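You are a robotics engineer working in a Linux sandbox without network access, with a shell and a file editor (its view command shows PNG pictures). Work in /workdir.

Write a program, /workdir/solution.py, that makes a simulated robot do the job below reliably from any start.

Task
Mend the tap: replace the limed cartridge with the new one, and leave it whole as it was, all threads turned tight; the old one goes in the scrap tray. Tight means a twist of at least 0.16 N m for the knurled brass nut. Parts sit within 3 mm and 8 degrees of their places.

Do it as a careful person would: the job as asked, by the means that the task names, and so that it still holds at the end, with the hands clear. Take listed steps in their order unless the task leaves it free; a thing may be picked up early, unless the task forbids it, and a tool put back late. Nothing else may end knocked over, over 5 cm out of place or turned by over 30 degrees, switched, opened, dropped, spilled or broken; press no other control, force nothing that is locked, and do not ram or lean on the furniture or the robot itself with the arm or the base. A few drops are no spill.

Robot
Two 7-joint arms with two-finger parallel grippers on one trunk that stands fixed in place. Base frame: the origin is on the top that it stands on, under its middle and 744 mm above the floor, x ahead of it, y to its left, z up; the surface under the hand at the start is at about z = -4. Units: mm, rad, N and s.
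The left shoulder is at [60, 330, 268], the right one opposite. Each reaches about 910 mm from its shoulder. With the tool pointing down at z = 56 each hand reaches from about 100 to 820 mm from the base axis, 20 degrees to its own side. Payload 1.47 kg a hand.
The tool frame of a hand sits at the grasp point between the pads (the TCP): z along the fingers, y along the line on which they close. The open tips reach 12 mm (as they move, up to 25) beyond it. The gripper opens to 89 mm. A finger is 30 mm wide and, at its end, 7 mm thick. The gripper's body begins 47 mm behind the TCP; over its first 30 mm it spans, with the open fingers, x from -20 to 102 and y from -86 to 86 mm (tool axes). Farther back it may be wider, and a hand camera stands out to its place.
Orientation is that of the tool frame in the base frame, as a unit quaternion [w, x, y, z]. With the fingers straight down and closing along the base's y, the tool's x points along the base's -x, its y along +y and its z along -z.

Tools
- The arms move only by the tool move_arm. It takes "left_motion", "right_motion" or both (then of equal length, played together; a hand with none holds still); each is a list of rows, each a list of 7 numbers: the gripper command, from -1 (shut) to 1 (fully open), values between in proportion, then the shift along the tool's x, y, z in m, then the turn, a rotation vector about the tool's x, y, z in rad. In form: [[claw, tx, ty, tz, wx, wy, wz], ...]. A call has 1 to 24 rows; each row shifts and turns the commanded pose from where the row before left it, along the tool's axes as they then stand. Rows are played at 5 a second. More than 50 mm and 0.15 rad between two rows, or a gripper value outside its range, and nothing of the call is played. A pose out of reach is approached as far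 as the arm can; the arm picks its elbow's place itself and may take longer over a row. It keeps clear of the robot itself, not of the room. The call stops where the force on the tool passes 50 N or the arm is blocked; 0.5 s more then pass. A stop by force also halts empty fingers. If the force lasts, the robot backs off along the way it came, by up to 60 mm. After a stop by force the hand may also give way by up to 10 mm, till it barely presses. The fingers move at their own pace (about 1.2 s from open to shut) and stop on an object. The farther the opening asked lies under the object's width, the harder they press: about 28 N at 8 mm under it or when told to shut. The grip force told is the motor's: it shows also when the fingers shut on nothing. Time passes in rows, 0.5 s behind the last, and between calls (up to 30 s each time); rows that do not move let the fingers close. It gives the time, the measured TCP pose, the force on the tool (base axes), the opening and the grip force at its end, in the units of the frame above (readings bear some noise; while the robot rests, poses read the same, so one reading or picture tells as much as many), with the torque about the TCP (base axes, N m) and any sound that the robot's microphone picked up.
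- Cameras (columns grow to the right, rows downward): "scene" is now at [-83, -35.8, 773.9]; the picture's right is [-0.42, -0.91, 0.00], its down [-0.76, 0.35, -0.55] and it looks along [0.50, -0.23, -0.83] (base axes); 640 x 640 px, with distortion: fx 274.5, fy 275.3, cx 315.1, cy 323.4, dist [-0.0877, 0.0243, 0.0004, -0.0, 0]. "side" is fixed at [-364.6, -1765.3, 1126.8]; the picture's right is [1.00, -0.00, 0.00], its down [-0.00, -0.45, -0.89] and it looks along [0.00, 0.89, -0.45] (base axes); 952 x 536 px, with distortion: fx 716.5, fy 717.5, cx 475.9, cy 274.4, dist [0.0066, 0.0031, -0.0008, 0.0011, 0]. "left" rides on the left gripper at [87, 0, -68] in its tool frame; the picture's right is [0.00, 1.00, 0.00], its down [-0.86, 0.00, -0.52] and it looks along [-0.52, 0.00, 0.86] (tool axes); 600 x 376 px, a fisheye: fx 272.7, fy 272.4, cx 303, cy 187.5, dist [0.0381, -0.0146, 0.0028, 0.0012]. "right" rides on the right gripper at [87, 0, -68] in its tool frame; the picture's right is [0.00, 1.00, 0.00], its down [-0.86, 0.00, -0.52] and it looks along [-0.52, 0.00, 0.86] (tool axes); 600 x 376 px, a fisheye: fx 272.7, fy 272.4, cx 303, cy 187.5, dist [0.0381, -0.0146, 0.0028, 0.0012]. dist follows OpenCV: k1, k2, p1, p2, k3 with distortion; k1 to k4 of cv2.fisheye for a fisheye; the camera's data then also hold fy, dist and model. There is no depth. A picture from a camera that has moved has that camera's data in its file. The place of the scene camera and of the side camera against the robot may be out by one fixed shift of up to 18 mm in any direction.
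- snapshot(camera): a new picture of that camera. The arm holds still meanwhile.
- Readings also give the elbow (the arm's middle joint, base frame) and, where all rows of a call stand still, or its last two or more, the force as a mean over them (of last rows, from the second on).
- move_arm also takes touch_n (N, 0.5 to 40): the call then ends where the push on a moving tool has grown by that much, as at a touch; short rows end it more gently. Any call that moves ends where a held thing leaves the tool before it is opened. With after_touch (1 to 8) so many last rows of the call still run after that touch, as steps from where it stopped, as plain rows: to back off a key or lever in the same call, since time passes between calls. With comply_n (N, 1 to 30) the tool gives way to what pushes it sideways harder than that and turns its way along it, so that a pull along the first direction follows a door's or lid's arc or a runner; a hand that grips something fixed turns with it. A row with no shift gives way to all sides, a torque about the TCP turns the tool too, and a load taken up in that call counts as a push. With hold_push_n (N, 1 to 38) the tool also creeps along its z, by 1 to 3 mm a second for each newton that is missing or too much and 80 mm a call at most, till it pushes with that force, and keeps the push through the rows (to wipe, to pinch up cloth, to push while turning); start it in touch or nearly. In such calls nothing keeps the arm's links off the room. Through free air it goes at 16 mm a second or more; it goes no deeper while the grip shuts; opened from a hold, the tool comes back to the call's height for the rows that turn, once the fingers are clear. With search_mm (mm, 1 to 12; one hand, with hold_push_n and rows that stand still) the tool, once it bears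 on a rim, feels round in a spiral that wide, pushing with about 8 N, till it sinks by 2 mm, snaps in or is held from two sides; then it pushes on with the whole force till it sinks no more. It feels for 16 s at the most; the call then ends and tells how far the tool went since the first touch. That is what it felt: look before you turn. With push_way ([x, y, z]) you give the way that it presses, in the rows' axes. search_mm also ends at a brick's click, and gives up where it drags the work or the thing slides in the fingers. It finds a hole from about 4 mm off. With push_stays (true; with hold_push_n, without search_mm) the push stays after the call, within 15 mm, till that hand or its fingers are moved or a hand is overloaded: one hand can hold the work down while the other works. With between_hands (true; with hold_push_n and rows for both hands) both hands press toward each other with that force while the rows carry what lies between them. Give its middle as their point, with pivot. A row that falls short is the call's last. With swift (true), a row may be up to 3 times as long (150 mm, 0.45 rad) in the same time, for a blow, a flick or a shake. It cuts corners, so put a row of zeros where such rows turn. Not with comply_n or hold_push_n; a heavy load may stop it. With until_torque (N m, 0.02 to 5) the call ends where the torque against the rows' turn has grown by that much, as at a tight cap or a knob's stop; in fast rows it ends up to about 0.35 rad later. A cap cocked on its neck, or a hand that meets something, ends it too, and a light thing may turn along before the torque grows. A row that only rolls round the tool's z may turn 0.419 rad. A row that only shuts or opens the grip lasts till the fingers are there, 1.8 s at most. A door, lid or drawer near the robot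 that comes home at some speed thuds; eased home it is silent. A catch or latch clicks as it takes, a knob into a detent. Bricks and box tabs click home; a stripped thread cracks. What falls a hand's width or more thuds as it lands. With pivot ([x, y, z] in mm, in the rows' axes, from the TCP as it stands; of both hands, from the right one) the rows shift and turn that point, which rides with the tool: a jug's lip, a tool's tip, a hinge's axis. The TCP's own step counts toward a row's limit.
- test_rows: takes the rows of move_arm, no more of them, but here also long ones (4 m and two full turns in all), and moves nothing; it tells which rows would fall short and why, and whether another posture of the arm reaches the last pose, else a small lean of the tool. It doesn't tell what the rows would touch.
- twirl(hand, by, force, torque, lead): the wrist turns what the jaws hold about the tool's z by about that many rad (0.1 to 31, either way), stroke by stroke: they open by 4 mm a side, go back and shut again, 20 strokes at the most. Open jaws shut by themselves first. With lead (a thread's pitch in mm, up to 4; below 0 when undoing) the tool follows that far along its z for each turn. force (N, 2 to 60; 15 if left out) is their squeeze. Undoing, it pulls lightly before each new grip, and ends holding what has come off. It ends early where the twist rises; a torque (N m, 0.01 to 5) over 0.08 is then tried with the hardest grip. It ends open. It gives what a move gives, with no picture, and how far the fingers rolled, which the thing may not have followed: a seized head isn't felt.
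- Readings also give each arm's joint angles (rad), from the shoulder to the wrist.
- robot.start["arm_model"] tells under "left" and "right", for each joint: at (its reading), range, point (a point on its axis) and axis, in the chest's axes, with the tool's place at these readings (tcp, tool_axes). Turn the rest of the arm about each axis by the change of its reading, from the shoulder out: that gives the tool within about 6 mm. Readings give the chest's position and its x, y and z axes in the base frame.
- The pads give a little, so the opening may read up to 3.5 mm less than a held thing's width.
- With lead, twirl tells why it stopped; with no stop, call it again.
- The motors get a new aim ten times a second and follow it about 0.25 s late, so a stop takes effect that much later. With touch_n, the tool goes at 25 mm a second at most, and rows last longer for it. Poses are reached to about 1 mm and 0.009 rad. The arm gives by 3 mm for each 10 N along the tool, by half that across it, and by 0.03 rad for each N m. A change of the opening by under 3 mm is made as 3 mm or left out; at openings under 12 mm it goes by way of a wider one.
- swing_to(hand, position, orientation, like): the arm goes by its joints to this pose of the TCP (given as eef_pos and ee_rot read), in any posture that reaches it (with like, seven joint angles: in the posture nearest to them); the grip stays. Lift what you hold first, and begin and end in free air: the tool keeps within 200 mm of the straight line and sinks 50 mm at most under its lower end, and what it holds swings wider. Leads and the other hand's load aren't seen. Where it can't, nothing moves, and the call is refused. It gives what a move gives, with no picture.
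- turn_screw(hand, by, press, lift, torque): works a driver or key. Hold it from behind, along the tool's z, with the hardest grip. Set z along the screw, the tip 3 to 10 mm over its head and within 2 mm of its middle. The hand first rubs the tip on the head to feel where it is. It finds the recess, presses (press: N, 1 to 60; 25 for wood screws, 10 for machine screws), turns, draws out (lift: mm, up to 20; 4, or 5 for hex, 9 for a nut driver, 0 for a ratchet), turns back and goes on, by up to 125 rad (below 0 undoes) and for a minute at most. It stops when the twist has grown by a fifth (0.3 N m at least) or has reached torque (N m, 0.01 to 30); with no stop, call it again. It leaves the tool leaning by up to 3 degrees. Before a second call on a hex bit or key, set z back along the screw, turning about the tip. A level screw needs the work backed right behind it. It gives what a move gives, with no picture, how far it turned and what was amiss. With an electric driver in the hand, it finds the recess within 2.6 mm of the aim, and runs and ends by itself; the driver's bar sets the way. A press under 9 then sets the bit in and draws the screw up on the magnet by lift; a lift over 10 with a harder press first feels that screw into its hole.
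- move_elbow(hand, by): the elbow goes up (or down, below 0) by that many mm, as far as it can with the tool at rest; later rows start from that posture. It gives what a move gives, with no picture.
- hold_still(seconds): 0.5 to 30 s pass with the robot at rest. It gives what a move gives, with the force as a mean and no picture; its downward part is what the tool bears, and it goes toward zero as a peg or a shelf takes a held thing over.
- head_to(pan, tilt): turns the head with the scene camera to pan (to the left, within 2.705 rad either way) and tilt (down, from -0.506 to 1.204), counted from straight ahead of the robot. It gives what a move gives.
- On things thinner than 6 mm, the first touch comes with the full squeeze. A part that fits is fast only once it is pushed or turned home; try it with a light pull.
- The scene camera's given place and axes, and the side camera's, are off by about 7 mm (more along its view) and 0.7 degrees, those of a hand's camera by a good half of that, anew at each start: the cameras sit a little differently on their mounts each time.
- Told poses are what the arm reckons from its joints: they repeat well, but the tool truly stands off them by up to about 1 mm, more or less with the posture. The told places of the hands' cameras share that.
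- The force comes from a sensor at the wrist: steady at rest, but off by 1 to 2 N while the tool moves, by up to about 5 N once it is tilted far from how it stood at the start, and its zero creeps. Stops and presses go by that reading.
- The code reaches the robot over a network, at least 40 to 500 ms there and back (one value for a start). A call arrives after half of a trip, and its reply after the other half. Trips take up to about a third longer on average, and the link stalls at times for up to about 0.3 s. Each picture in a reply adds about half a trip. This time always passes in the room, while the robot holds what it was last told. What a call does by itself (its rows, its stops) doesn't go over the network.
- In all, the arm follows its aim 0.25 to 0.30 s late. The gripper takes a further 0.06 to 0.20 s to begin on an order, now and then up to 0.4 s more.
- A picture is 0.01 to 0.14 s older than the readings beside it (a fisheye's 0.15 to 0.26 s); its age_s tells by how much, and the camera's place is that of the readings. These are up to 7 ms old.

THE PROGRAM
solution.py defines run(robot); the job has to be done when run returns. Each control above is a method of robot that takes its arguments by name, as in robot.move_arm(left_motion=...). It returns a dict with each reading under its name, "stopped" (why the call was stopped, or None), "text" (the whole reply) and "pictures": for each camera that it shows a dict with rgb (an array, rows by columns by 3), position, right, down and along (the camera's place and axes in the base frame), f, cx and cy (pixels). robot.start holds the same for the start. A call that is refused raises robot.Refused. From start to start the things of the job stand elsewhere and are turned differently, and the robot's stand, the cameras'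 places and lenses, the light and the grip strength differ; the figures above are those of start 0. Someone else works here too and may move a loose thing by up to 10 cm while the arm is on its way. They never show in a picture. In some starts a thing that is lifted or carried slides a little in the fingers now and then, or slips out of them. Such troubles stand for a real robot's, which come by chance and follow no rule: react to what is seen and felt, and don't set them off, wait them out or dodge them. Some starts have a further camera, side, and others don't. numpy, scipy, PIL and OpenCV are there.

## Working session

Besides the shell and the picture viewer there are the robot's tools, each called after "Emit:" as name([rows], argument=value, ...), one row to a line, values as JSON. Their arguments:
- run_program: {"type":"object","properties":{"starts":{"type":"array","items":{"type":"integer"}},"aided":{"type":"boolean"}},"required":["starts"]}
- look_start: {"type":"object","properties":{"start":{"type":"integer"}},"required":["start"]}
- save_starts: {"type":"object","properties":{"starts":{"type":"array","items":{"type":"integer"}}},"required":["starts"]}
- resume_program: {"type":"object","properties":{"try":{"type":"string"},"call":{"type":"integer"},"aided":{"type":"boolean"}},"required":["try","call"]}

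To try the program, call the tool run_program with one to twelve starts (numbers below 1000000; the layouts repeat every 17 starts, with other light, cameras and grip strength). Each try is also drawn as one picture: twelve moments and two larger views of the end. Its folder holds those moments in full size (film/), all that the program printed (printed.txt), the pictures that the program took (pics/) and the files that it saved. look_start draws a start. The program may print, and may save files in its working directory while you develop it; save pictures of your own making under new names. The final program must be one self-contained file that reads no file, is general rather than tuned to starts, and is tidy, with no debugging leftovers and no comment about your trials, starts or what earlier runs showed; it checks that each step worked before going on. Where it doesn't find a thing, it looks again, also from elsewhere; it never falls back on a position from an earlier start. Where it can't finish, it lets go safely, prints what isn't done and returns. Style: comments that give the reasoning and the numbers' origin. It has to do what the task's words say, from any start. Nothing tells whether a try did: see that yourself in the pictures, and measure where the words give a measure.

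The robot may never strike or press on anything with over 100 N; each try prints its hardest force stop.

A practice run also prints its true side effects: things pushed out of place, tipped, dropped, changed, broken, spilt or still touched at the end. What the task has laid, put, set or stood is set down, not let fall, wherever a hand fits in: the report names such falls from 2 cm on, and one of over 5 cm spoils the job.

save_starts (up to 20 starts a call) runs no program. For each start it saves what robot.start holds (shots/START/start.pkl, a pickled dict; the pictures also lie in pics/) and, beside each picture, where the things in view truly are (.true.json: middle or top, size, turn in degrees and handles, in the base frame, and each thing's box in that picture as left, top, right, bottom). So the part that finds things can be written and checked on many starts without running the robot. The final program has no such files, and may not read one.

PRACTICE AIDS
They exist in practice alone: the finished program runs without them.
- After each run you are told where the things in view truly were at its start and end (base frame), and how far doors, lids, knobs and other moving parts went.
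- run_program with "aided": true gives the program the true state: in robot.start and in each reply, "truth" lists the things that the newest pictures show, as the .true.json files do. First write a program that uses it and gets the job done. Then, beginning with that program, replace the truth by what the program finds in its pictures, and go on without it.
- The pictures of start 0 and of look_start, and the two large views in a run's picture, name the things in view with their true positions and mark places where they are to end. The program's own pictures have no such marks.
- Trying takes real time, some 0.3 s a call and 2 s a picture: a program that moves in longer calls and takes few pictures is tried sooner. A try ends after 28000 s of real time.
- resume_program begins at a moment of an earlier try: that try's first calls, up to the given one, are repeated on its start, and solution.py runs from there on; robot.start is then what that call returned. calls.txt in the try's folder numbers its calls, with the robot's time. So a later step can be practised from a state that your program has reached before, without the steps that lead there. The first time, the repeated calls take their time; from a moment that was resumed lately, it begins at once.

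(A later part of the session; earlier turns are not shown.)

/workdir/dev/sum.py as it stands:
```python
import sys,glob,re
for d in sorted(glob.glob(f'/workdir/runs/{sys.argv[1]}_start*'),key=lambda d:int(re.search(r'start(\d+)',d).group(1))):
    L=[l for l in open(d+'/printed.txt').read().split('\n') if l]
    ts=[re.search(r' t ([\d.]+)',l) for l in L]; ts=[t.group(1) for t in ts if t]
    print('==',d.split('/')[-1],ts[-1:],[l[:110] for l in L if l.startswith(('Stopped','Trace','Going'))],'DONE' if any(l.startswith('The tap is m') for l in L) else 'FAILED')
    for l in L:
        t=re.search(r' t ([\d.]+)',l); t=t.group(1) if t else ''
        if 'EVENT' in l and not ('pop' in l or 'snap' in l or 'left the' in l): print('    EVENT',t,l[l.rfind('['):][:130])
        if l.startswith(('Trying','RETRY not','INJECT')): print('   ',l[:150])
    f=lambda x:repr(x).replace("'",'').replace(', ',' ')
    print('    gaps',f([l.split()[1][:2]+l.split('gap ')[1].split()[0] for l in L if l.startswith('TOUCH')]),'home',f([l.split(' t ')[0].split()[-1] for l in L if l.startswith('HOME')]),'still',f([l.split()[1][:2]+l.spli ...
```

Emit:
run_program(starts=[3,7,2,11], aided=true)

```text
start 3: the program ran to its end; ended at 211 s after 115 calls; force stops 0; side effects: none; picture: runs/017_start3/film.png
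truly, at the start (base frame, mm): new cartridge middle [410.0, 58.0, 47.0], turned 126.0 degrees; chrome tap cover middle [403.0, 175.0, 100.0], turned -145.0 degrees; black tap lever middle [386.0, 199.0, 140.0], turned -145.0 degrees; scrap tray top [239.0, 122.0, 12.0], turned -145.0 degrees; basin tap body middle [389.0, 196.0, 50.0], turned -145.0 degrees; tap leaflet middle [603.0, -20.0, 128.0], turned -142.0 degrees; tap work board middle [409.0, 167.0, 9.0], turned -145.0 degrees; scrap tray middle [239.0, 122.0, 20.0], turned -145.0 degrees
truly, at the end (base frame, mm): new cartridge middle [410.0, 58.0, 47.0], turned 126.0 degrees; chrome tap cover middle [403.0, 175.0, 100.0], turned -145.0 degrees; black tap lever middle [460.0, 265.0, 23.0], turned 146.0 degrees; limed cartridge middle [403.0, 175.0, 107.0], turned -145.0 degrees; scrap tray top [239.0, 122.0, 12.0], turned -145.0 degrees; basin tap body middle [389.0, 196.0, 50.0], turned -145.0 degrees; tap work board middle [409.0, 167.0, 9.0], turned -145.0 degrees; scrap tray middle [239.0, 122.0, 20.0], turned -145.0 degrees; tap leaflet middle [603.0, -20.0, 128.0], turned -142.0 degrees

start 7: the program ran to its end; ended at 640 s after 362 calls; force stops 0; side effects: none; picture: runs/017_start7/film.png
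truly, at the start (base frame, mm): new cartridge middle [627.0, 165.0, 46.0], turned 12.0 degrees; chrome tap cover middle [532.0, 24.0, 99.0], turned 3.0 degrees; black tap lever middle [534.0, -5.0, 139.0], turned 3.0 degrees; scrap tray top [699.0, -18.0, 11.0], turned 3.0 degrees; basin tap body middle [533.0, -1.0, 49.0], turned 3.0 degrees; tap leaflet middle [594.0, 323.0, 128.0], turned 5.0 degrees; tap work board middle [532.0, 34.0, 8.0], turned 3.0 degrees; scrap tray middle [699.0, -18.0, 19.0], turned 3.0 degrees
truly, at the end (base frame, mm): new cartridge middle [666.0, 111.0, 46.0], turned -156.0 degrees; red pressure ring middle [317.0, -67.0, 12.0], turned -72.0 degrees; knurled brass nut middle [396.0, -63.0, 25.0], turned 134.0 degrees; chrome tap cover middle [289.0, 73.0, 29.0], turned 45.0 degrees; black tap lever middle [394.0, 49.0, 16.0], turned 7.0 degrees; limed cartridge middle [692.0, -15.0, 50.0], turned -109.0 degrees; scrap tray top [699.0, -18.0, 11.0], turned 3.0 degrees; basin tap body middle [533.0, 0.0, 49.0], turned 3.0 degrees; tap leaflet middle [594.0, 323.0, 128.0], turned 5.0 degrees; tap work board middle [532.0, 34.0, 8.0], turned 3.0 degrees; scrap tray middle [699.0, -18.0, 19.0], turned 3.0 degrees

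start 2: the program ran to its end; ended at 405 s after 267 calls; force stops 0; side effects: none; picture: runs/017_start2/film.png
truly, at the start (base frame, mm): new cartridge middle [388.0, -277.0, 45.0], turned -34.0 degrees; chrome tap cover middle [281.0, -133.0, 98.0], turned -78.0 degrees; black tap lever middle [252.0, -139.0, 138.0], turned -78.0 degrees; limed cartridge middle [281.0, -133.0, 105.0], turned -78.0 degrees; scrap tray top [265.0, -304.0, 10.0], turned -78.0 degrees; tap leaflet middle [525.0, 27.0, 126.0], turned -78.0 degrees; basin tap body middle [256.0, -138.0, 48.0], turned -78.0 degrees; scrap tray middle [265.0, -304.0, 18.0], turned -78.0 degrees; red t-shirt middle [366.0, -749.0, 26.0], its own corners (two of the hem, then the upper outer ends) [[290.0, -770.0, -5.0], [359.0, -746.0, -5.0], [435.0, -835.0, -5.0], [297.0, -685.0, -5.0]], the middle of its top edge [453.0, -754.0, -1.0], 21% lying open; tap work board middle [290.0, -131.0, 7.0], turned -78.0 degrees
truly, at the end (base frame, mm): new cartridge middle [388.0, -277.0, 45.0], turned -34.0 degrees; knurled brass nut middle [282.0, -126.0, 125.0], turned 111.0 degrees; chrome tap cover middle [290.0, 115.0, 28.0], turned -90.0 degrees; black tap lever middle [263.0, 8.0, 15.0], turned -80.0 degrees; limed cartridge middle [280.0, -133.0, 105.0], turned -78.0 degrees; scrap tray top [265.0, -304.0, 10.0], turned -78.0 degrees; scrap tray middle [265.0, -304.0, 18.0], turned -78.0 degrees; basin tap body middle [256.0, -138.0, 48.0], turned -78.0 degrees; tap work board middle [290.0, -131.0, 7.0], turned -78.0 degrees; facial steamer plug middle [403.0, 761.0, 209.0], turned -78.0 degrees; facial steamer middle [214.0, 773.0, 223.0], turned -78.0 degrees; facial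 steamer cord middle [343.0, 746.0, 114.0]; water jug middle [6.0, 648.0, 166.0], turned -58.0 degrees; tap leaflet middle [525.0, 27.0, 126.0], turned -78.0 degrees
truly, parts that move: steamer tank lid turns from 0 (shut) to 115 (open) degrees: -0 at the start, -0 to -0 on the way, -0 at the end

start 11: the program ran to its end; ended at 174 s after 108 calls; force stops 0; side effects: none; picture: runs/017_start11/film.png
truly, at the start (base frame, mm): new cartridge middle [404.0, -210.0, 46.0], turned -160.0 degrees; chrome tap cover middle [288.0, -34.0, 99.0], turned -82.0 degrees; black tap lever middle [259.0, -38.0, 140.0], turned -82.0 degrees; scrap tray top [260.0, -205.0, 11.0], turned -82.0 degrees; tap leaflet middle [565.0, 73.0, 128.0], turned -87.0 degrees; basin tap body middle [264.0, -38.0, 49.0], turned -82.0 degrees; tap work board middle [298.0, -33.0, 8.0], turned -82.0 degrees; scrap tray middle [260.0, -205.0, 20.0], turned -82.0 degrees
truly, at the end (base frame, mm): new cartridge middle [404.0, -210.0, 46.0], turned -160.0 degrees; chrome tap cover middle [288.0, -35.0, 99.0], turned -82.0 degrees; black tap lever middle [254.0, 132.0, 20.0], turned 80.0 degrees; limed cartridge middle [288.0, -34.0, 106.0], turned -82.0 degrees; scrap tray top [261.0, -210.0, 11.0], turned -80.0 degrees; basin tap body middle [264.0, -38.0, 49.0], turned -82.0 degrees; tap work board middle [298.0, -33.0, 8.0], turned -82.0 degrees; scrap tray middle [261.0, -210.0, 20.0], turned -80.0 degrees; tap leaflet middle [565.0, 73.0, 128.0], turned -87.0 degrees
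```

```bash
cd /workdir; python dev/sum.py 017
```

```text
== 017_start2 ['366.2'] ['Stopped: the nut is nowhere to be seen.'] FAILED
    INJECT nut 11 0
    Trying again: the nut slipped in the fingers.
    Trying again: the nut is nowhere to be seen.
    Trying again: the nut is nowhere to be seen.
    Trying again: the nut is nowhere to be seen.
    Trying again: the nut is nowhere to be seen.
    Trying again: the nut is nowhere to be seen.
    gaps [] home [] still [] aim []
== 017_start3 ['202.1'] ['Stopped: the left arm does not reach [511. 329. 203.].', 'Stopped: the left arm does not reach [498. 338. 300.].'] FAILED
    INJECT lever 37 -179
    Trying again: the lever slipped in the fingers.
    EVENT 168.0 ['heard: thud']
    Trying again: the left arm does not reach [511. 329. 203.].
    Trying again: the left arm does not reach [511. 329. 203.].
    Trying again: the left arm does not reach [511. 329. 203.].
    Trying again: the left arm does not reach [511. 329. 203.].
    Trying again: the left arm does not reach [511. 329. 203.].
    gaps [] home [] still [] aim []
== 017_start7 ['629.1'] ['Stopped: the left arm does not reach [662. 112. 202.].', 'Stopped: the left arm does not reach [623. 119. 300.].'] FAILED
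    INJECT nut 45 100
    Trying again: the nut slipped in the fingers.
    RETRY not bare
    INJECT new cartridge 62 167
    Trying again: the new cartridge slipped in the fingers.
    Trying again: the left arm does not reach [662. 112. 202.].
    Trying again: the left arm does not reach [662. 112. 202.].
    Trying again: the left arm does not reach [662. 112. 202.].
    Trying again: the left arm does not reach [662. 112. 202.].
    Trying again: the left arm does not reach [662. 112. 202.].
    gaps [] home [] still [nu.81 nu.64 sc.81 li.81 ne.76 ne.73] aim []
== 017_start11 ['164.3'] ['Stopped: the right arm does not reach [238. 106. 203.].', 'Stopped: the right arm does not reach [177. 118. 300.].'] FAILED
    INJECT lever 19 -111
    Trying again: the lever slipped in the fingers.
    Trying again: the right arm does not reach [238. 106. 203.].
    Trying again: the right arm does not reach [238. 106. 203.].
    Trying again: the right arm does not reach [238. 106. 203.].
    Trying again: the right arm does not reach [238. 106. 203.].
    Trying again: the right arm does not reach [238. 106. 203.].
    gaps [] home [] still [] aim []
```

```bash
cd /workdir && ls dev runs && wc -l dev/*.py && cat dev/p0.py
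```

```text
dev:
a1.py
base.py
build.sh
cam.py
dbg.py
e1.py
e10.py
e2.py
e3.py
e4.py
e5.py
e6.py
e7.py
e8.py
e9.py
inject.py
lib.py
m0.py
mkcal.py
mont.py
mp.py
old
p0.py
p1a.py
p1b.py
p2.py
p3.py
stub.py
sum.py
t1.py
t2.py

runs:
002_start0
003_start0
004_start0
005_start0
006_start0
007_start0
008_start0
009_start0
010_start0
011_start0
011_start1
011_start12
011_start3
011_start5
011_start7
011_start8
011_start9
012_start0
012_start3
013_start0
013_start1
013_start11
013_start14
013_start15
013_start3
013_start4
013_start5
013_start6
013_start7
013_start8
013_start9
014_start3
015_start1
015_start10
015_start13
015_start14
015_start15
015_start3
015_start4
015_start5
015_start6
015_start7
015_start8
015_start9
016_start0
016_start12
016_start3
016_start7
017_start11
017_start2
017_start3
017_start7
   222 dev/a1.py
    61 dev/base.py
    38 dev/cam.py
    41 dev/dbg.py
    24 dev/e1.py
    10 dev/e10.py
    12 dev/e2.py
    18 dev/e3.py
    13 dev/e4.py
    12 dev/e5.py
    15 dev/e6.py
    24 dev/e7.py
    21 dev/e8.py
    20 dev/e9.py
    15 dev/inject.py
    26 dev/lib.py
    62 dev/m0.py
    13 dev/mkcal.py
    19 dev/mont.py
    12 dev/mp.py
   258 dev/p0.py
   146 dev/p1a.py
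   179 dev/p1b.py
   209 dev/p2.py
   558 dev/p3.py
    22 dev/stub.py
    11 dev/sum.py
    48 dev/t1.py
    17 dev/t2.py
  2126 total
"""Mend the tap: swap its limed cartridge for the new one and put it together again.

The hand that reaches the board best does all the work. Its camera, calibrated on the rim of the
board's mat, finds loose things; the tap's axis, the seats and the nut's tightness are felt.
Lengths are in mm, angles in rad, forces in N. Heights on the tap count from the board's top.
"""
from dataclasses import dataclass, field
from itertools import product

import cv2
import numpy as np
from numpy.linalg import norm
from scipy.optimize import least_squares
from scipy.spatial.transform import Rotation

UP = np.array([0.0, 0.0, 1.0])
OPEN = 88.7          # the gripper's widest opening
GAPE = 18.0          # fingers that pass a part are this much wider apart than it is


class Trouble(Exception):
    """A step that did not work out."""


# ---------------------------------------------------------------- geometry

def turn(vector):
    return Rotation.from_rotvec(vector).as_matrix()


def rotvec(matrix):
    return Rotation.from_matrix(matrix).as_rotvec()


def unit(vector):
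    return vector / (norm(vector, axis=-1, keepdims=True) + 1e-9)


def wrap(angle):
    return (angle + np.pi) % (2 * np.pi) - np.pi


def heading(vector):
    return np.arctan2(vector[1], vector[0])


def level(angle):
    return np.stack([np.cos(angle), np.sin(angle), 0 * angle], -1)


def flat(vector):
    return np.asarray(vector) * [1.0, 1.0, 0.0]


def lean(toward, angle):
    """The turn that tips an upright thing toward a heading."""
    return turn(level(toward + np.pi / 2) * angle)


def down(yaw, pitch=0.0):
    """Tool axes with the fingers down and the hand camera looking toward yaw; a pitch raises the camera."""
    return lean(yaw, pitch) @ turn(UP * yaw) @ np.diag([-1.0, 1.0, -1.0])


def yaw_of(axes):
    """Inverse of down(); a lean of the tool is left out."""
    return np.arctan2(-axes[1, 0] - axes[0, 1], axes[1, 1] - axes[0, 0])


def tip_reach(opening):
    """How far the tips stand beyond the TCP: they swing on 55 mm links, from 12 mm to 25 mm."""
    return np.sqrt(55.0 ** 2 - (opening / 2 - 8.9) ** 2) - 30.0


def hand_points(opening):
    """Points, 25 mm apart at most, that fill the gripper and the wrist, in the tool's axes."""
    half, tip = opening / 2, tip_reach(opening)
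    boxes = [((-15, 15), (half, half + 7), (tip, tip)),              # fingertip
             ((-15, 15), (half, half + 14), (tip - 38, tip - 20)),   # finger
             ((-18, 18), (half + 10, half + 40), (-47, -18)),        # its links
             ((-30, 38), (0, 56), (-150, -55)),                      # body
             ((45, 102), (0, 25), (-97, -47)),                       # camera
             ((-60, -60), (0, 30), (-110, -75)),                     # box opposite the camera
             ((-48, 48), (0, 48), (-290, -170))]                     # wrist
    points = np.array([point for box in boxes for point in product(
        *(np.linspace(a, b, int(np.ceil((b - a) / 25)) + 1) for a, b in box))])
    return np.vstack([points, points * [1, -1, 1]])


def finger_points(opening):
    """Those of hand_points() that the hand's own camera sees, for each finger."""
    return [side[(side[:, 2] >= -47) & (side[:, 0] < 20)] for side in np.split(hand_points(opening), 2)]


# ---------------------------------------------------------------- the arms

class Rig:
    """The robot and its newest readings."""

    def __init__(self, robot):
        self.robot, self.reading = robot, robot.start


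class Hand:
    GIVE = np.array([0.15, 0.15, 0.3])   # mm per N with the tool down, from the data sheet

    def __init__(self, rig, side):
        self.rig, self.side = rig, side
        self.sign = 1 if side == "left" else -1
        self.shoulder = np.array([60.0, 330.0 * self.sign, 268.0])
        self.claw, self.zero = 1.0, np.zeros(3)
        self.load = None     # the part in the fingers
        self.grasp = None    # its foot and its axes in the tool's axes, and the opening on it

    def read(self, name):
        return np.array(self.rig.reading[f"{self.side}_{name}"], float)

    @property
    def pos(self):
        return self.read("eef_pos")

    @property
    def axes(self):
        return Rotation.from_quat(np.roll(self.read("ee_rot"), -1)).as_matrix()

    @property
    def force(self):
        return self.read("wrist_force") - self.zero

    @property
    def opening(self):
        return float(self.read("grip_width"))

    def tare(self):
        self.zero = self.read("wrist_force")

    def span(self, point):
        """Level distance of a point from the shoulder."""
        return norm(flat(point - self.shoulder), axis=-1)

    def easy_yaw(self, point):
        """The yaw at which the last joint is in the middle of its range over this point."""
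        return heading(self.shoulder - point)

    def twist(self, pos=None, axes=None):
        """About how far the last joint is from the middle of its range, now or at a pose."""
        if pos is not None:
            return wrap(yaw_of(axes) - self.easy_yaw(pos))
        joint = self.sign * self.read("joint angles")[6]
        return joint + wrap(self.twist(self.pos, self.axes) - joint)

    def rows(self, poses, step=45.0, swing=0.14):
        """Rows along straight lines through poses. The tool turns the way its last joint can."""
        pos, axes, twist, rows = self.pos, self.axes, self.twist(), []
        for goal, goal_axes in poses:
            spin = (self.twist(goal, goal_axes) - twist
                    + wrap(self.easy_yaw(goal) - self.easy_yaw(pos)))
            tilt = rotvec(axes.T @ turn(-spin * UP) @ goal_axes)
            count = int(max(norm(goal - pos) / step, (abs(spin) + norm(tilt)) / swing)) + 1
            frames = [turn(UP * spin * t) @ axes @ turn(tilt * t)
                      for t in np.linspace(0, 1, count + 1)]
            rows += [self.row(a.T @ (goal - pos) / count, rotvec(a.T @ b))
                     for a, b in zip(frames, frames[1:])]
            pos, axes, twist = goal, goal_axes, self.twist(goal, goal_axes)
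        return rows

    def row(self, shift=(0, 0, 0), spin=(0, 0, 0)):
        return [self.claw, *(float(s) / 1000 for s in shift), *map(float, spin)]

    def play(self, rows, **options):
        """Play rows; False if a stop that was asked for ended them. A load is checked each time."""
        for first in range(0, len(rows), 24):
            self.rig.reading = self.rig.robot.move_arm(
                **{f"{self.side}_motion": rows[first:first + 24]}, **options)
            why = self.rig.reading["stopped"] or ""
            # Empty fingers get this stop too, on leaving a part that they pressed on.
            left = "left the tool" in why
            if self.load and (left or self.opening < self.grasp[2] - 3):
                raise Trouble(f"the {self.load.name} slipped in the fingers")
            if why and not (options or left):
                raise Trouble(f"the {self.side} arm was stopped: {why}")
            if why:
                return False
        return True

    def can_reach(self, poses):
        reply = self.rig.robot.test_rows(**{f"{self.side}_motion": self.rows(poses, 200, 0.6)})
        return "every row is in reach" in reply["text"]

    def go(self, pos, axes=None, step=45.0, within=3.0):
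        """Move through free air. A pose out of reach raises no stop, so the arrival is checked."""
        axes = self.axes if axes is None else axes
        for _ in range(3):
            self.play(self.rows([(pos, axes)], step))
            miss = max(norm(self.pos - pos), 60 * norm(rotvec(self.axes.T @ axes)))
            if miss < within:
                return
        if miss > max(within, 3.0):
            raise Trouble(f"the {self.side} arm does not reach {pos.round()}")

    def creep(self, pos, axes):
        """Move where something might be in the way: slowly, and no farther than a light touch."""
        if not self.play(self.rows([(pos, axes)], 10), touch_n=7):
            self.shift(-self.axes[:, 2] * 12)
            raise Trouble("the hand met something on its way")
        if norm(self.pos - pos) > 0.8:
            self.go(pos, axes, within=0.8)

    def shift(self, by, step=45.0, **options):
        count = int(norm(by) / step) + 1
        return self.play([self.row(self.axes.T @ by / count)] * count, **options)

    def roll(self, angle, rise=0.0, step=0.4, **options):
        """Turn about the tool's own axis, anticlockwise as seen from above."""
        count = int(abs(angle) / step) + 1
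        return self.play([self.row(-UP * rise / count, -UP * angle / count)] * count, **options)

    def grip(self, opening):
        claw = float(np.clip(opening / OPEN * 2 - 1, -1, 1))
        if claw != self.claw:
            self.claw = claw
            self.play([self.row()])

    def take(self, part, width):
        """Shut the fingers on a part, which from then on rides with the hand."""
        self.grip(0)
        self.say('take', part) #D
        if abs(self.opening - width) > 4:
            raise Trouble(f"the fingers did not get hold of the {part.name}")
        self.grasp = ((part.at - self.pos) @ self.axes, self.axes.T @ part.axes, self.opening)
        self.load, part.at = part, None

    def release(self):
        part, self.load = self.load, None
        part.at, part.axes = self.pos + self.axes @ self.grasp[0], self.axes @ self.grasp[1]
        self.grip(self.grasp[2] + GAPE)

    def load_points(self):
        return self.grasp[0] + self.load.shape.points @ self.grasp[1].T

    def pos_to_set(self, place, axes):
        """Where the TCP is when, with these tool axes, the load rests on a place."""
        foot, held, _ = self.grasp
        middle = axes @ (foot + held @ self.load.shape.middle)
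        return place - flat(middle) - UP * (self.load_points() @ axes[2]).min()

    def touch_down(self, depth, step=1.5):
        """Sink till something bears; short rows keep the force after the stop's delay low."""
        self.tare()
        return not self.shift(-UP * depth, step, touch_n=2.5)

    def relax(self):
        """Give way till the arm no longer strains against what it holds."""
        for _ in range(3):
            if norm(self.force) > 1.5:
                self.shift(self.force * self.GIVE)
```

```bash
cd /workdir && cat dev/p3.py
```

```text
# ---------------------------------------------------------------- the job

SEEN = 0.42          # likeness from which a thing counts as found; its surroundings reach about 0.35
LEAD = 2.0           # of the nut's thread
STROKE = 4.4         # of the wrist's last joint, which ends at 3.05 rad either way
TIGHT = 0.26         # N m: well over the 0.16 asked for, and under the 0.3 that undoing takes


class Job:
    def __init__(self, robot):
        self.rig, self.bench = Rig(robot), Bench()
        self.hand, self.other = Hand(self.rig, "left"), Hand(self.rig, "right")
        self.mount = np.zeros(6)   # how the working hand's camera is off its told pose
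        self.lever_way = None      # where the lever pointed at the start

    # ------------------------------------------------------------ moving about

    def rest(self, hand):
        """Ahead of its own shoulder the hand is clear of the work and of the room beside it."""
        pos = np.array([310.0, 430.0 * hand.sign, 380.0])
        hand.go(pos, down(hand.easy_yaw(pos) + np.clip(hand.twist(), -2.2, 2.2)), within=40)

    def over_tap(self, height):
        return self.bench.tap + UP * height

    def tap_axes(self, twist):
        return down(self.hand.easy_yaw(self.bench.tap) + twist)

    def lever_axes(self):
        """Tool axes over the tap with the jaws beside the lever's arm."""
        twist = wrap(self.bench.lever.way - self.hand.easy_yaw(self.bench.tap))
        return self.tap_axes(min(twist, wrap(twist + np.pi), key=abs))

    def way_over(self, pos, axes):
        """Poses that lead straight up and then across to over a place, with all above the tap."""
        hand, bench = self.hand, self.bench
        points = np.vstack([hand_points(hand.opening)] + ([hand.load_points()] if hand.load else []))
        tap_top = hand.load.meets if hand.load in (bench.limed, bench.new) else STEM_TOP
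        height = bench.tap[2] + tap_top + 14 - min((points @ up).min() for up in (axes[2], hand.axes[2]))
        rise = [(flat(hand.pos) + UP * height, hand.axes)] if hand.pos[2] < height - 3 else []
        return rise + [(flat(pos) + UP * max(height, pos[2]), axes)]

    def go_over(self, pos, axes, within=5.0):
        *rise, across = self.way_over(pos, axes)
        for pose in rise:
            self.hand.go(*pose, step=15 if self.hand.load else 30, within=max(within, 5))
        self.hand.go(*across, step=25 if self.hand.load else 45, within=within)

    def reachable(self, poses, complaint):
        """The first of the poses that the arm can get to; near misses of one are not tried again."""
        missed = []
        for pos, axes in poses:
            if not any(norm(pos - old) < 30 and norm(axes - old_axes) < 0.2 for old, old_axes in missed):
                if self.hand.can_reach(self.way_over(pos, axes) + [(pos, axes)]):
                    return pos, axes
                missed.append((pos, axes))
        raise Trouble(complaint)

    # ------------------------------------------------------------ looking

    def look(self):
        hand = self.hand
        in_front = finger_points(hand.opening) + ([hand.load_points()] if hand.load else [])
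        picture = self.rig.robot.snapshot(camera=hand.side)["pictures"][hand.side]
        return View(picture, self.mount, [hand.pos + points @ hand.axes.T for points in in_front])

    def look_from(self, point, twist):
        """A view with the hand as near a point as its reach allows."""
        hand = self.hand
        span = hand.span(point)
        point = point + level(hand.easy_yaw(point)) * (span - np.clip(span, 250, 640))
        if not hand.load:
            hand.grip(OPEN)
        self.go_over(point, down(hand.easy_yaw(point) + twist), within=40)
        return self.look()

    def look_around(self, point):
        """Views of a point from four sides, with the hand over the board, clear of the leaflet and the trunk."""
        point = self.bench.place(np.clip(self.bench.local(point), [-70, -200, 195], [110, 200, 195]))
        side = np.copysign(1, self.hand.twist())
        return [self.look_from(point, side * twist) for twist in (2.0, 0.7, -0.6, -1.9)]

    def first_look(self):
        """The mat by the head's camera; if too little of it shows, with the arms aside and the head turned."""
        robot, views = self.rig.robot, []
        for pan in (None, 0.0, 0.7, -0.7):
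            if pan is not None:
                self.rest(self.hand)
                self.rest(self.other)
                robot.head_to(pan=pan, tilt=0.95)
            views.append(View(robot.snapshot(camera="scene")["pictures"]["scene"]))
            green_share, middle, facing = find_mat(views)
            if green_share > 0.55:
                return middle, facing
        raise Trouble("the work board is not to be seen")

    def locate_tap(self):
        """Calibrate the camera on the mat's rim; the lever then shows the tap's axis and its front."""
        bench, lever = self.bench, self.bench.lever
        bench.tap, facing, self.mount, fitted = calibrate(bench.bare, bench.tap, bench.facing)
        merit, lever.at, lever.axes = bench.spot_on_tap(bench.bare, lever, reach=TAP_OFF + 5)
        print('CAL', bench.tap, facing, self.mount, fitted, merit, lever.at) #D
        if fitted < 250 or merit < SEEN:
            raise Trouble("the tap is not to be seen on its board")
        bench.tap[:2] = lever.at[:2]
        bench.facing = facing if np.cos(lever.way - facing) < 0 else facing + np.pi

    def survey(self):
        bench = self.bench
        bench.tap, bench.facing = self.first_look()
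        ends = bench.place([[0, -170, 0], [0, 170, 0]])
        self.hand, self.other = sorted((self.hand, self.other), key=lambda hand: hand.span(ends).max())
        hand = self.hand
        self.rest(self.other)
        # Only views from different places and heights tell a turn of the camera on its mount
        # from a shift, and from a turn of the board.
        side = np.copysign(1, hand.twist())
        bench.bare = [self.look_from(bench.place([0, left, height]), side * twist) for left, height, twist
                      in ((0, 330, 2.0), (0, 205, 0.7), (140, 280, 0.2), (-140, 280, -0.6), (0, 205, -1.9))]
        self.locate_tap()
        # They can't tell its height on the mount from the board's: that takes a touch on the lever.
        hand.grip(0)
        top = bench.lever.height + tip_reach(0)
        hand.go(bench.lever.at + UP * (top + 30), self.lever_axes())
        if not hand.touch_down(55):
            raise Trouble("the lever is not where the camera shows it")
        bench.tap[2] = hand.pos[2] - top - bench.lever.seat
        hand.shift(UP * 14)
        self.locate_tap()
        self.lever_way = bench.lever.way
        for part in (bench.lever, bench.cover, bench.nut, bench.ring, bench.limed):
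            part.at = self.over_tap(part.seat)
        for thing in (bench.tray, bench.new):
            if not self.recognise(thing, bench.bare, bench.tap):
                self.find(thing, bench.tap)

    def recognise(self, thing, views, around):
        merit, foot, axes = self.bench.sighting(views, thing, around)
        self.hand.seen('SIGHT', thing, merit, foot, axes) #D
        if merit > SEEN:
            thing.at, thing.axes = foot, axes
        return merit > SEEN

    def find(self, thing, around):
        """Seek a thing around a point, then from both ends of the board; from afar, look again closely."""
        for point in (around, *self.bench.place([[0, 170, 0], [0, -170, 0]])):
            if self.recognise(thing, self.look_around(point), point) and (
                    norm(flat(thing.at - point)) < 90 or self.recognise(thing, self.look_around(thing.at), thing.at)):
                return
        raise Trouble(f"the {thing.name} is nowhere to be seen")

    def still_there(self, thing, view):
        """Whether a loose thing lies about as it did; if so, its place is brought up to date."""
        merit, foot, axes = self.bench.spot([view], thing, thing.axes, thing.middle, reach=8, swing=0.3)
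        self.hand.seen('still', thing, merit, foot, axes) #D
        if merit > SEEN:
            thing.at, thing.axes = foot, axes
        return merit > SEEN

    def way_is_free(self, view, points):
        """Whether the mat is bare under points; if not, something was moved, and all is looked at anew."""
        bench = self.bench
        if bench.is_bare(view, points):
            return True
        print('RETRY not bare') #D
        here = self.hand.pos
        views = self.look_around(here)
        for thing in bench.things:
            # Things are moved by 100 mm at most.
            if thing.at is not None and not bench.on_tap(thing.at) and norm(flat(thing.at - here)) < 200:
                self.recognise(thing, views, here)
        return False

    # ------------------------------------------------------------ taking off the tap

    def seize(self, part, axes, height=None):
        """Grip a part on the tap. Giving way then centres the hand along the jaws' line."""
        hand = self.hand
        pos = self.over_tap(self.bench.local(part.at)[2] + part.hold if height is None else height)
        if abs(hand.opening - part.gape) > 4:
            hand.grip(part.gape)
        if norm(hand.pos - pos) > 25:
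            self.go_over(self.over_tap(182), axes)
        elif norm(hand.axes - axes) > 0.1:
            hand.go(hand.pos, axes)
        hand.creep(pos, axes)
        hand.tare()
        hand.take(part, part.width)
        hand.relax()
        jaws = flat(hand.axes[:, 1])
        self.bench.tap += jaws * ((hand.pos - self.bench.tap) @ jaws)

    def pop_off(self, part):
        """The lever and the cover snap on and let go at a pull just under the tap's weight."""
        hand = self.hand
        if part is self.bench.lever:
            self.seize(part, self.lever_axes())
        else:
            # Two grips at right angles tell the tap's axis by feel, better than the camera does.
            side = np.copysign(1, hand.twist())
            self.seize(part, self.tap_axes(side * 1.2))
            hand.release()
            self.seize(part, self.tap_axes(side * (1.2 - np.pi / 2)))
        hand.shift(UP * 9)
        hand.say('POP', part, 'body') #D

    def unscrew(self, nut):
        hand = self.hand
        rise = LEAD * STROKE / (2 * np.pi)
        for stroke in range(9):
            self.seize(nut, self.tap_axes(-STROKE / 2), nut.seat + nut.hold + min(stroke * rise, 6))
            hand.roll(STROKE, rise)
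            # A trial lift takes 5 N on the thread and only the nut's weight off it.
            hand.shift(UP * 3)
            hand.say('stroke', nut) #D
            if hand.force[2] > -2.5:
                hand.shift(UP * 3)
                if hand.force[2] > -2.5:
                    return
            hand.relax()
            hand.release()
            hand.roll(-STROKE)
        raise Trouble("the nut does not come off its thread")

    def twist_out(self, cartridge):
        """Its seal holds more than the tap weighs, but slides at a light pull while it is turned."""
        hand = self.hand
        # First half way, which bares more of its body for the grip that carries it.
        for goal in (cartridge.seat + 10, cartridge.meets + 3):
            if hand.load:
                hand.release()
            foot = self.bench.local(cartridge.at)[2]
            tips = max(foot + cartridge.tips, cartridge.meets + 2)   # over the tap's neck
            self.seize(cartridge, self.tap_axes(-1.8), tips + tip_reach(cartridge.width))
            end, way = hand.pos[2] + goal - foot, 1
            for _ in range(30):
                if hand.pos[2] > end:
                    break
                way = -np.sign(hand.twist()) if abs(hand.twist()) > 1.7 else way
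                hand.roll(0.5 * way, np.clip(0.4 * (hand.force[2] + 11), -2, 3), step=0.17)
                hand.say('twist', cartridge, 'body') #D
            else:
                raise Trouble(f"the {cartridge.name} does not come out")
            hand.relax()

    def lift_clear(self):
        """Lift the load off the tap. Were the tap hanging on, its weight would show within a few mm."""
        hand, part = self.hand, self.hand.load
        if hand.force[2] > -6:
            hand.shift(UP * 5)
        if hand.force[2] < -6:
            hand.relax()
            hand.release()
            raise Trouble(f"the {part.name} does not come off the tap")
        self.go_over(hand.pos, hand.axes)
        hand.say('off', part, 'body') #D

    def take_off(self, part):
        bench = self.bench
        if part in (bench.lever, bench.cover):
            self.pop_off(part)
        elif part is bench.nut:
            self.unscrew(part)
        elif part is bench.ring:
            self.seize(part, self.tap_axes(np.clip(self.hand.twist(), -1.5, 1.5)))
        else:
            self.twist_out(part)
        self.lift_clear()

    # ------------------------------------------------------------ setting down and picking up

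    def set_down(self, pos, axes):
        """From over the place, and gently from the height of the tallest loose thing on."""
        hand, part = self.hand, self.hand.load
        hand.go(pos + UP * 85, axes, step=25)
        hand.creep(pos + UP * 12, axes)
        if not hand.touch_down(22, step=2):
            raise Trouble(f"the {part.name} found nothing to stand on")
        hand.say('down', part) #D
        hand.release()
        hand.go(hand.pos - axes[:, 2] * (part.height - part.tips + 25), step=20, within=15)

    def park(self, part):
        hand, bench = self.hand, self.bench
        for _ in range(3):
            pos, axes = self.reachable(bench.parking_poses(hand, self.other),
                                       f"there is no room on the mat for the {part.name}")
            bench.used.append(flat(pos) + UP * bench.tap[2])
            self.go_over(pos, axes)
            points = np.vstack([hand.load_points(), *finger_points(part.gape)])
            if self.way_is_free(self.look(), pos + points @ axes.T):
                break
        self.set_down(pos, axes)

    def tray_pose(self):
        """The tool's pose for setting its load in the tray; at the ends of the arm's reach it leans."""
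        hand, tray = self.hand, self.bench.tray.at
        span, out = hand.span(tray), hand.easy_yaw(tray) + np.pi
        nearer = np.clip(np.clip(span, 300, 650) - span, -15, 15)
        # The wrist is about 330 mm over the load's foot, and has to stay 270 to 680 mm from the shoulder.
        axes = down(out + np.pi, np.arcsin((span + nearer - np.clip(span + nearer, 270, 680)) / 330))
        return hand.pos_to_set(tray + level(out) * nearer + UP * 4, axes), axes

    def scrap(self, part):
        bench = self.bench
        self.go_over(*self.tray_pose())
        if not self.still_there(bench.tray, self.look()):
            self.find(bench.tray, bench.tray.at)
        self.go_over(*self.tray_pose())
        self.set_down(*self.tray_pose())
        part.axes = part.rests[0]
        if not self.still_there(part, self.look()):
            self.find(part, part.at)
        if not bench.in_tray(part.middle):
            raise Trouble(f"the {part.name} is not in the tray")

    def grip_yaws(self, part):
        """Yaws for gripping a standing part: if there is room, two at right angles, which centre it."""
        yaws, rooms = self.bench.yaw_room(self.hand, part, part.at)
        if part is self.bench.lever:
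            def ease(side):
                twists = abs(wrap(side + np.array([part.way - self.hand.easy_yaw(part.at),
                                                   self.lever_way - self.hand.easy_yaw(self.bench.tap)])))
                return min(rooms[np.argmin(abs(wrap(yaws - part.way - side)))], 8) - 8 * twists.max()
            return [part.way + max((0, np.pi), key=ease)]
        pairs = np.minimum(rooms[:-8], rooms[8:])
        best = np.argmax(np.minimum(pairs, 25) - 0.1 * abs(np.arange(15) - 7))
        return [yaws[best], yaws[best + 8]] if pairs[best] > 4 else [yaws[np.argmax(rooms)]]

    def pick_up(self, part):
        """Grip a standing part as it is to go on. It is looked at from above, and again at the last moment."""
        hand = self.hand
        tip = turn(np.cross(UP, part.axes[:, 2]))
        fingers = np.vstack(finger_points(part.gape)) - UP * part.hold
        for looked_anew in (False, True):
            axes = tip @ down(self.grip_yaws(part)[0])
            hand.grip(part.gape)
            self.go_over(part.at, axes)
            view = self.look()
            if not self.still_there(part, view):
                raise Trouble(f"the {part.name} is not where it was")
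            if looked_anew or self.way_is_free(view, part.at + fingers @ axes.T):
                break
        hand.creep(part.at - axes[:, 2] * (part.height + tip_reach(part.gape) + 25), axes)
        if not self.still_there(part, self.look()):
            raise Trouble(f"the {part.name} is not where it was")
        pos = part.at - axes[:, 2] * part.hold
        for yaw in self.grip_yaws(part):
            if hand.load:
                hand.release()
            axes = tip @ down(yaw)
            hand.go(pos + axes[:, 2] * ((hand.pos - pos) @ axes[:, 2]), axes)
            hand.creep(pos, axes)
            hand.take(part, part.width)

    def rescue(self, part):
        """Move a fallen part to a free place, and turn it toward upright as far as one grip can."""
        hand = self.hand
        pos, axes = self.reachable(self.bench.rescue_poses(hand, part), f"the hand can't get at the {part.name}")
        hand.grip(2 * part.radius + GAPE)
        self.go_over(pos, axes)
        hand.creep(pos, axes)
        hand.take(part, 2 * part.radius)
        self.park(part)

    # ------------------------------------------------------------ putting on the tap

    def ease_in(self, limit, spin=0.0):
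        """Push in small steps and give way sideways, up to a force. True if the part went on."""
        hand = self.hand
        start = hand.pos[2]
        for _ in range(14):
            if hand.force[2] > limit or hand.pos[2] < start - 4:
                break
            push = flat(hand.force) * hand.GIVE - UP * 1.3
            hand.play([hand.row(hand.axes.T @ push, UP * spin)])
            hand.say('  ease') #D
        return hand.pos[2] < start - 4

    def feed_on(self, part, axes):
        """Lower a part onto the tap till it rests near its seat; where it catches, try beside."""
        hand = self.hand
        home = self.over_tap(part.seat + part.hold)
        self.go_over(home, axes, within=1.0)
        hand.say('over', part) #D
        hand.touch_down(hand.pos[2] - self.over_tap(part.meets + 8 + part.hold)[2], step=3)
        around = [level(angle) * radius for radius, count in ((1.3, 4), (2.5, 8))
                  for angle in np.arange(count) * 2 * np.pi / count]
        for offset in [np.zeros(3)] + around:
            hand.go(flat(home + axes @ offset) + UP * hand.pos[2], axes, within=0.5)
            hand.tare()
            for _ in range(4):
                hand.shift(UP * (home[2] - 2 - hand.pos[2]), 1.2, touch_n=2.5)
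                hand.say(f'TOUCH {part.name} gap {hand.pos[2] - home[2]:.1f} off {offset.round(1)}', part) #D
                # Seal, thread and snaps begin within 13 mm of the seat; a rim stops it 19 mm or more over it.
                if hand.pos[2] < home[2] + 13:
                    return
                if part is self.bench.new:
                    if self.ease_in(12, 0.1):
                        return
                    break
                if not self.ease_in(4):
                    break
            hand.relax()
            hand.shift(UP * 2.5)
        raise Trouble(f"the {part.name} does not go onto the tap")

    def press_home(self, part):
        """Let go, press on the part's top with the fingertips, and tell by the height if it is home."""
        hand = self.hand
        hand.relax()
        hand.release()
        home = self.over_tap(part.seat + part.height + tip_reach(part.straddle))
        above = 32 if part is self.bench.new else 14
        hand.go(home + UP * above, step=15, within=0.8)
        hand.grip(part.straddle)
        if not hand.touch_down(above + 4):
            raise Trouble(f"the {part.name} is not to be felt on the tap")
        for _ in range(30):
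            if hand.force[2] > part.push - 1 or "snap" in self.rig.reading["text"]:
                break
            hand.shift(flat(hand.force) * 0.1 - UP * min(2.5, 0.4 * (part.push - hand.force[2]) + 0.3))
        proud = hand.pos[2] - home[2]
        hand.say(f'HOME {part.name} {proud:.1f}', part) #D
        hand.relax()
        hand.go(self.over_tap(190), step=20)
        if abs(proud) > 2:
            raise Trouble(f"the {part.name} sits {proud:.1f} mm off its place")

    def screw_on(self, nut):
        hand = self.hand
        rise = LEAD * STROKE / (2 * np.pi)
        for stroke in range(1, 10):
            hand.shift(-UP * 1.0)
            stiff = not hand.roll(-STROKE, -rise, step=0.2, until_torque=0.12)
            hand.say('screw', nut) #D
            hand.release()
            if stiff:
                break
            hand.roll(STROKE)
            self.seize(nut, self.tap_axes(STROKE / 2), nut.seat + nut.hold + max(6.5 - stroke * rise, 0))
        self.seize(nut, self.tap_axes(max(hand.twist(), -1.0)), nut.seat + nut.hold)
        zero = hand.read("moment")[2]
        for _ in range(30):
            hand.roll(-0.04)
            hand.say('tighten', nut) #D
            if hand.read("moment")[2] - zero >= TIGHT:
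                return
        raise Trouble("the nut does not come tight")

    def check_lever(self):
        lever = self.bench.lever
        self.hand.grip(OPEN)
        merit, lever.at, lever.axes = self.bench.spot_on_tap([self.look()], lever)
        self.hand.seen('AIM', lever, merit, lever.at, lever.axes); print('AIMED', np.degrees(wrap(lever.way - self.lever_way))) #D
        # Five of the eight degrees allowed; the rest is for the camera's error.
        if abs(wrap(lever.way - self.lever_way)) > np.radians(5):
            raise Trouble("the lever does not point as it did")

    def put_on(self, part):
        bench = self.bench
        if part is bench.lever:
            axes = down(yaw_of(turn(UP * self.lever_way) @ self.hand.grasp[1].T))
        else:
            axes = self.tap_axes(STROKE / 2 if part is bench.nut else np.clip(self.hand.twist(), -0.6, 1.5))
        self.feed_on(part, axes)
        if part is bench.nut:
            self.screw_on(part)
        self.press_home(part)
        if part is bench.lever:
            self.check_lever()

    # ------------------------------------------------------------ the steps, and making good

    def let_go(self):
        """After a step has failed: park what the hand still carries, open it and take it up."""
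        hand = self.hand
        # Fingers that lost their part take a second to shut.
        self.rig.reading = self.rig.robot.hold_still(seconds=1.5)
        if hand.load and hand.opening < 6:
            hand.release()
        if hand.load:
            hand.grasp = (*hand.grasp[:2], hand.opening)
            if self.bench.on_tap(hand.pos):
                self.lift_clear()
            self.park(hand.load)
        hand.grip(hand.opening + 8)
        self.go_over(hand.pos, hand.axes, within=40)

    def recover(self, part):
        """Find out where a part is, and stand it up on the mat unless it is on the tap or done with."""
        bench = self.bench
        self.let_go()
        for _ in range(4):
            self.find(part, part.at)
            if bench.on_tap(part.at) or bench.stands_free(part) or self.scrapped(part):
                return
            self.rescue(part)
        raise Trouble(f"the {part.name} does not stand up")

    def scrapped(self, part):
        return part is self.bench.limed and self.bench.in_tray(part.middle)

    def move(self, part, deliver, tries=7):
        """Take a part from wherever it is and deliver it; when that goes wrong, make good and start over."""
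        for number in range(tries):
            try:
                if number:
                    self.recover(part)
                if self.scrapped(part):
                    return
                (self.take_off if self.bench.on_tap(part.at) else self.pick_up)(part)
                return deliver(part)
            except Trouble as trouble:
                if number == tries - 1:
                    raise
                print(f"Trying again: {trouble}.")
                self.hand.say('RETRY', part) #D

    def mend(self, steps):
        """Work off a list of steps; those that remain in it are not done."""
        self.survey()
        for part, deliver, words in list(steps):
            try:
                self.move(part, deliver)
                steps.remove((part, deliver, words))
            except Trouble as trouble:
                # With the old cartridge out but astray, the tap can still be made whole.
                if part is not self.bench.limed or self.hand.load or self.bench.on_tap(part.at):
                    raise
                print(f"Going on although {trouble}.")

    def withdraw(self):
        """Whatever the hand still holds is lowered till it bears, and the hand goes up clear."""
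        hand = self.hand
        part, hand.load = hand.load, None
        if part and hand.opening > 8:
            hand.touch_down(250, step=3)
        hand.grip(hand.opening + GAPE)
        hand.go(flat(hand.pos) + UP * max(hand.pos[2], 300), within=60)


def run(robot):
    job = Job(robot)
    bench = job.bench
    outer = [bench.lever, bench.cover, bench.nut, bench.ring]
    steps = ([(part, job.park, "take off") for part in outer] + [(bench.limed, job.scrap, "scrap")]
             + [(part, job.put_on, "put on") for part in [bench.new] + outer[::-1]])
    for stage in (lambda: job.mend(steps), job.withdraw):
        try:
            stage()
        except (Trouble, robot.Refused) as trouble:
            print(f"Stopped: {trouble}.")
    if steps:
        print("Not done:", ", ".join(f"{words} the {part.name}" for part, _, words in steps))
    else:
        print("The tap is mended and whole, and the limed cartridge is in the scrap tray.")
    print('\n'*3000) #D
```

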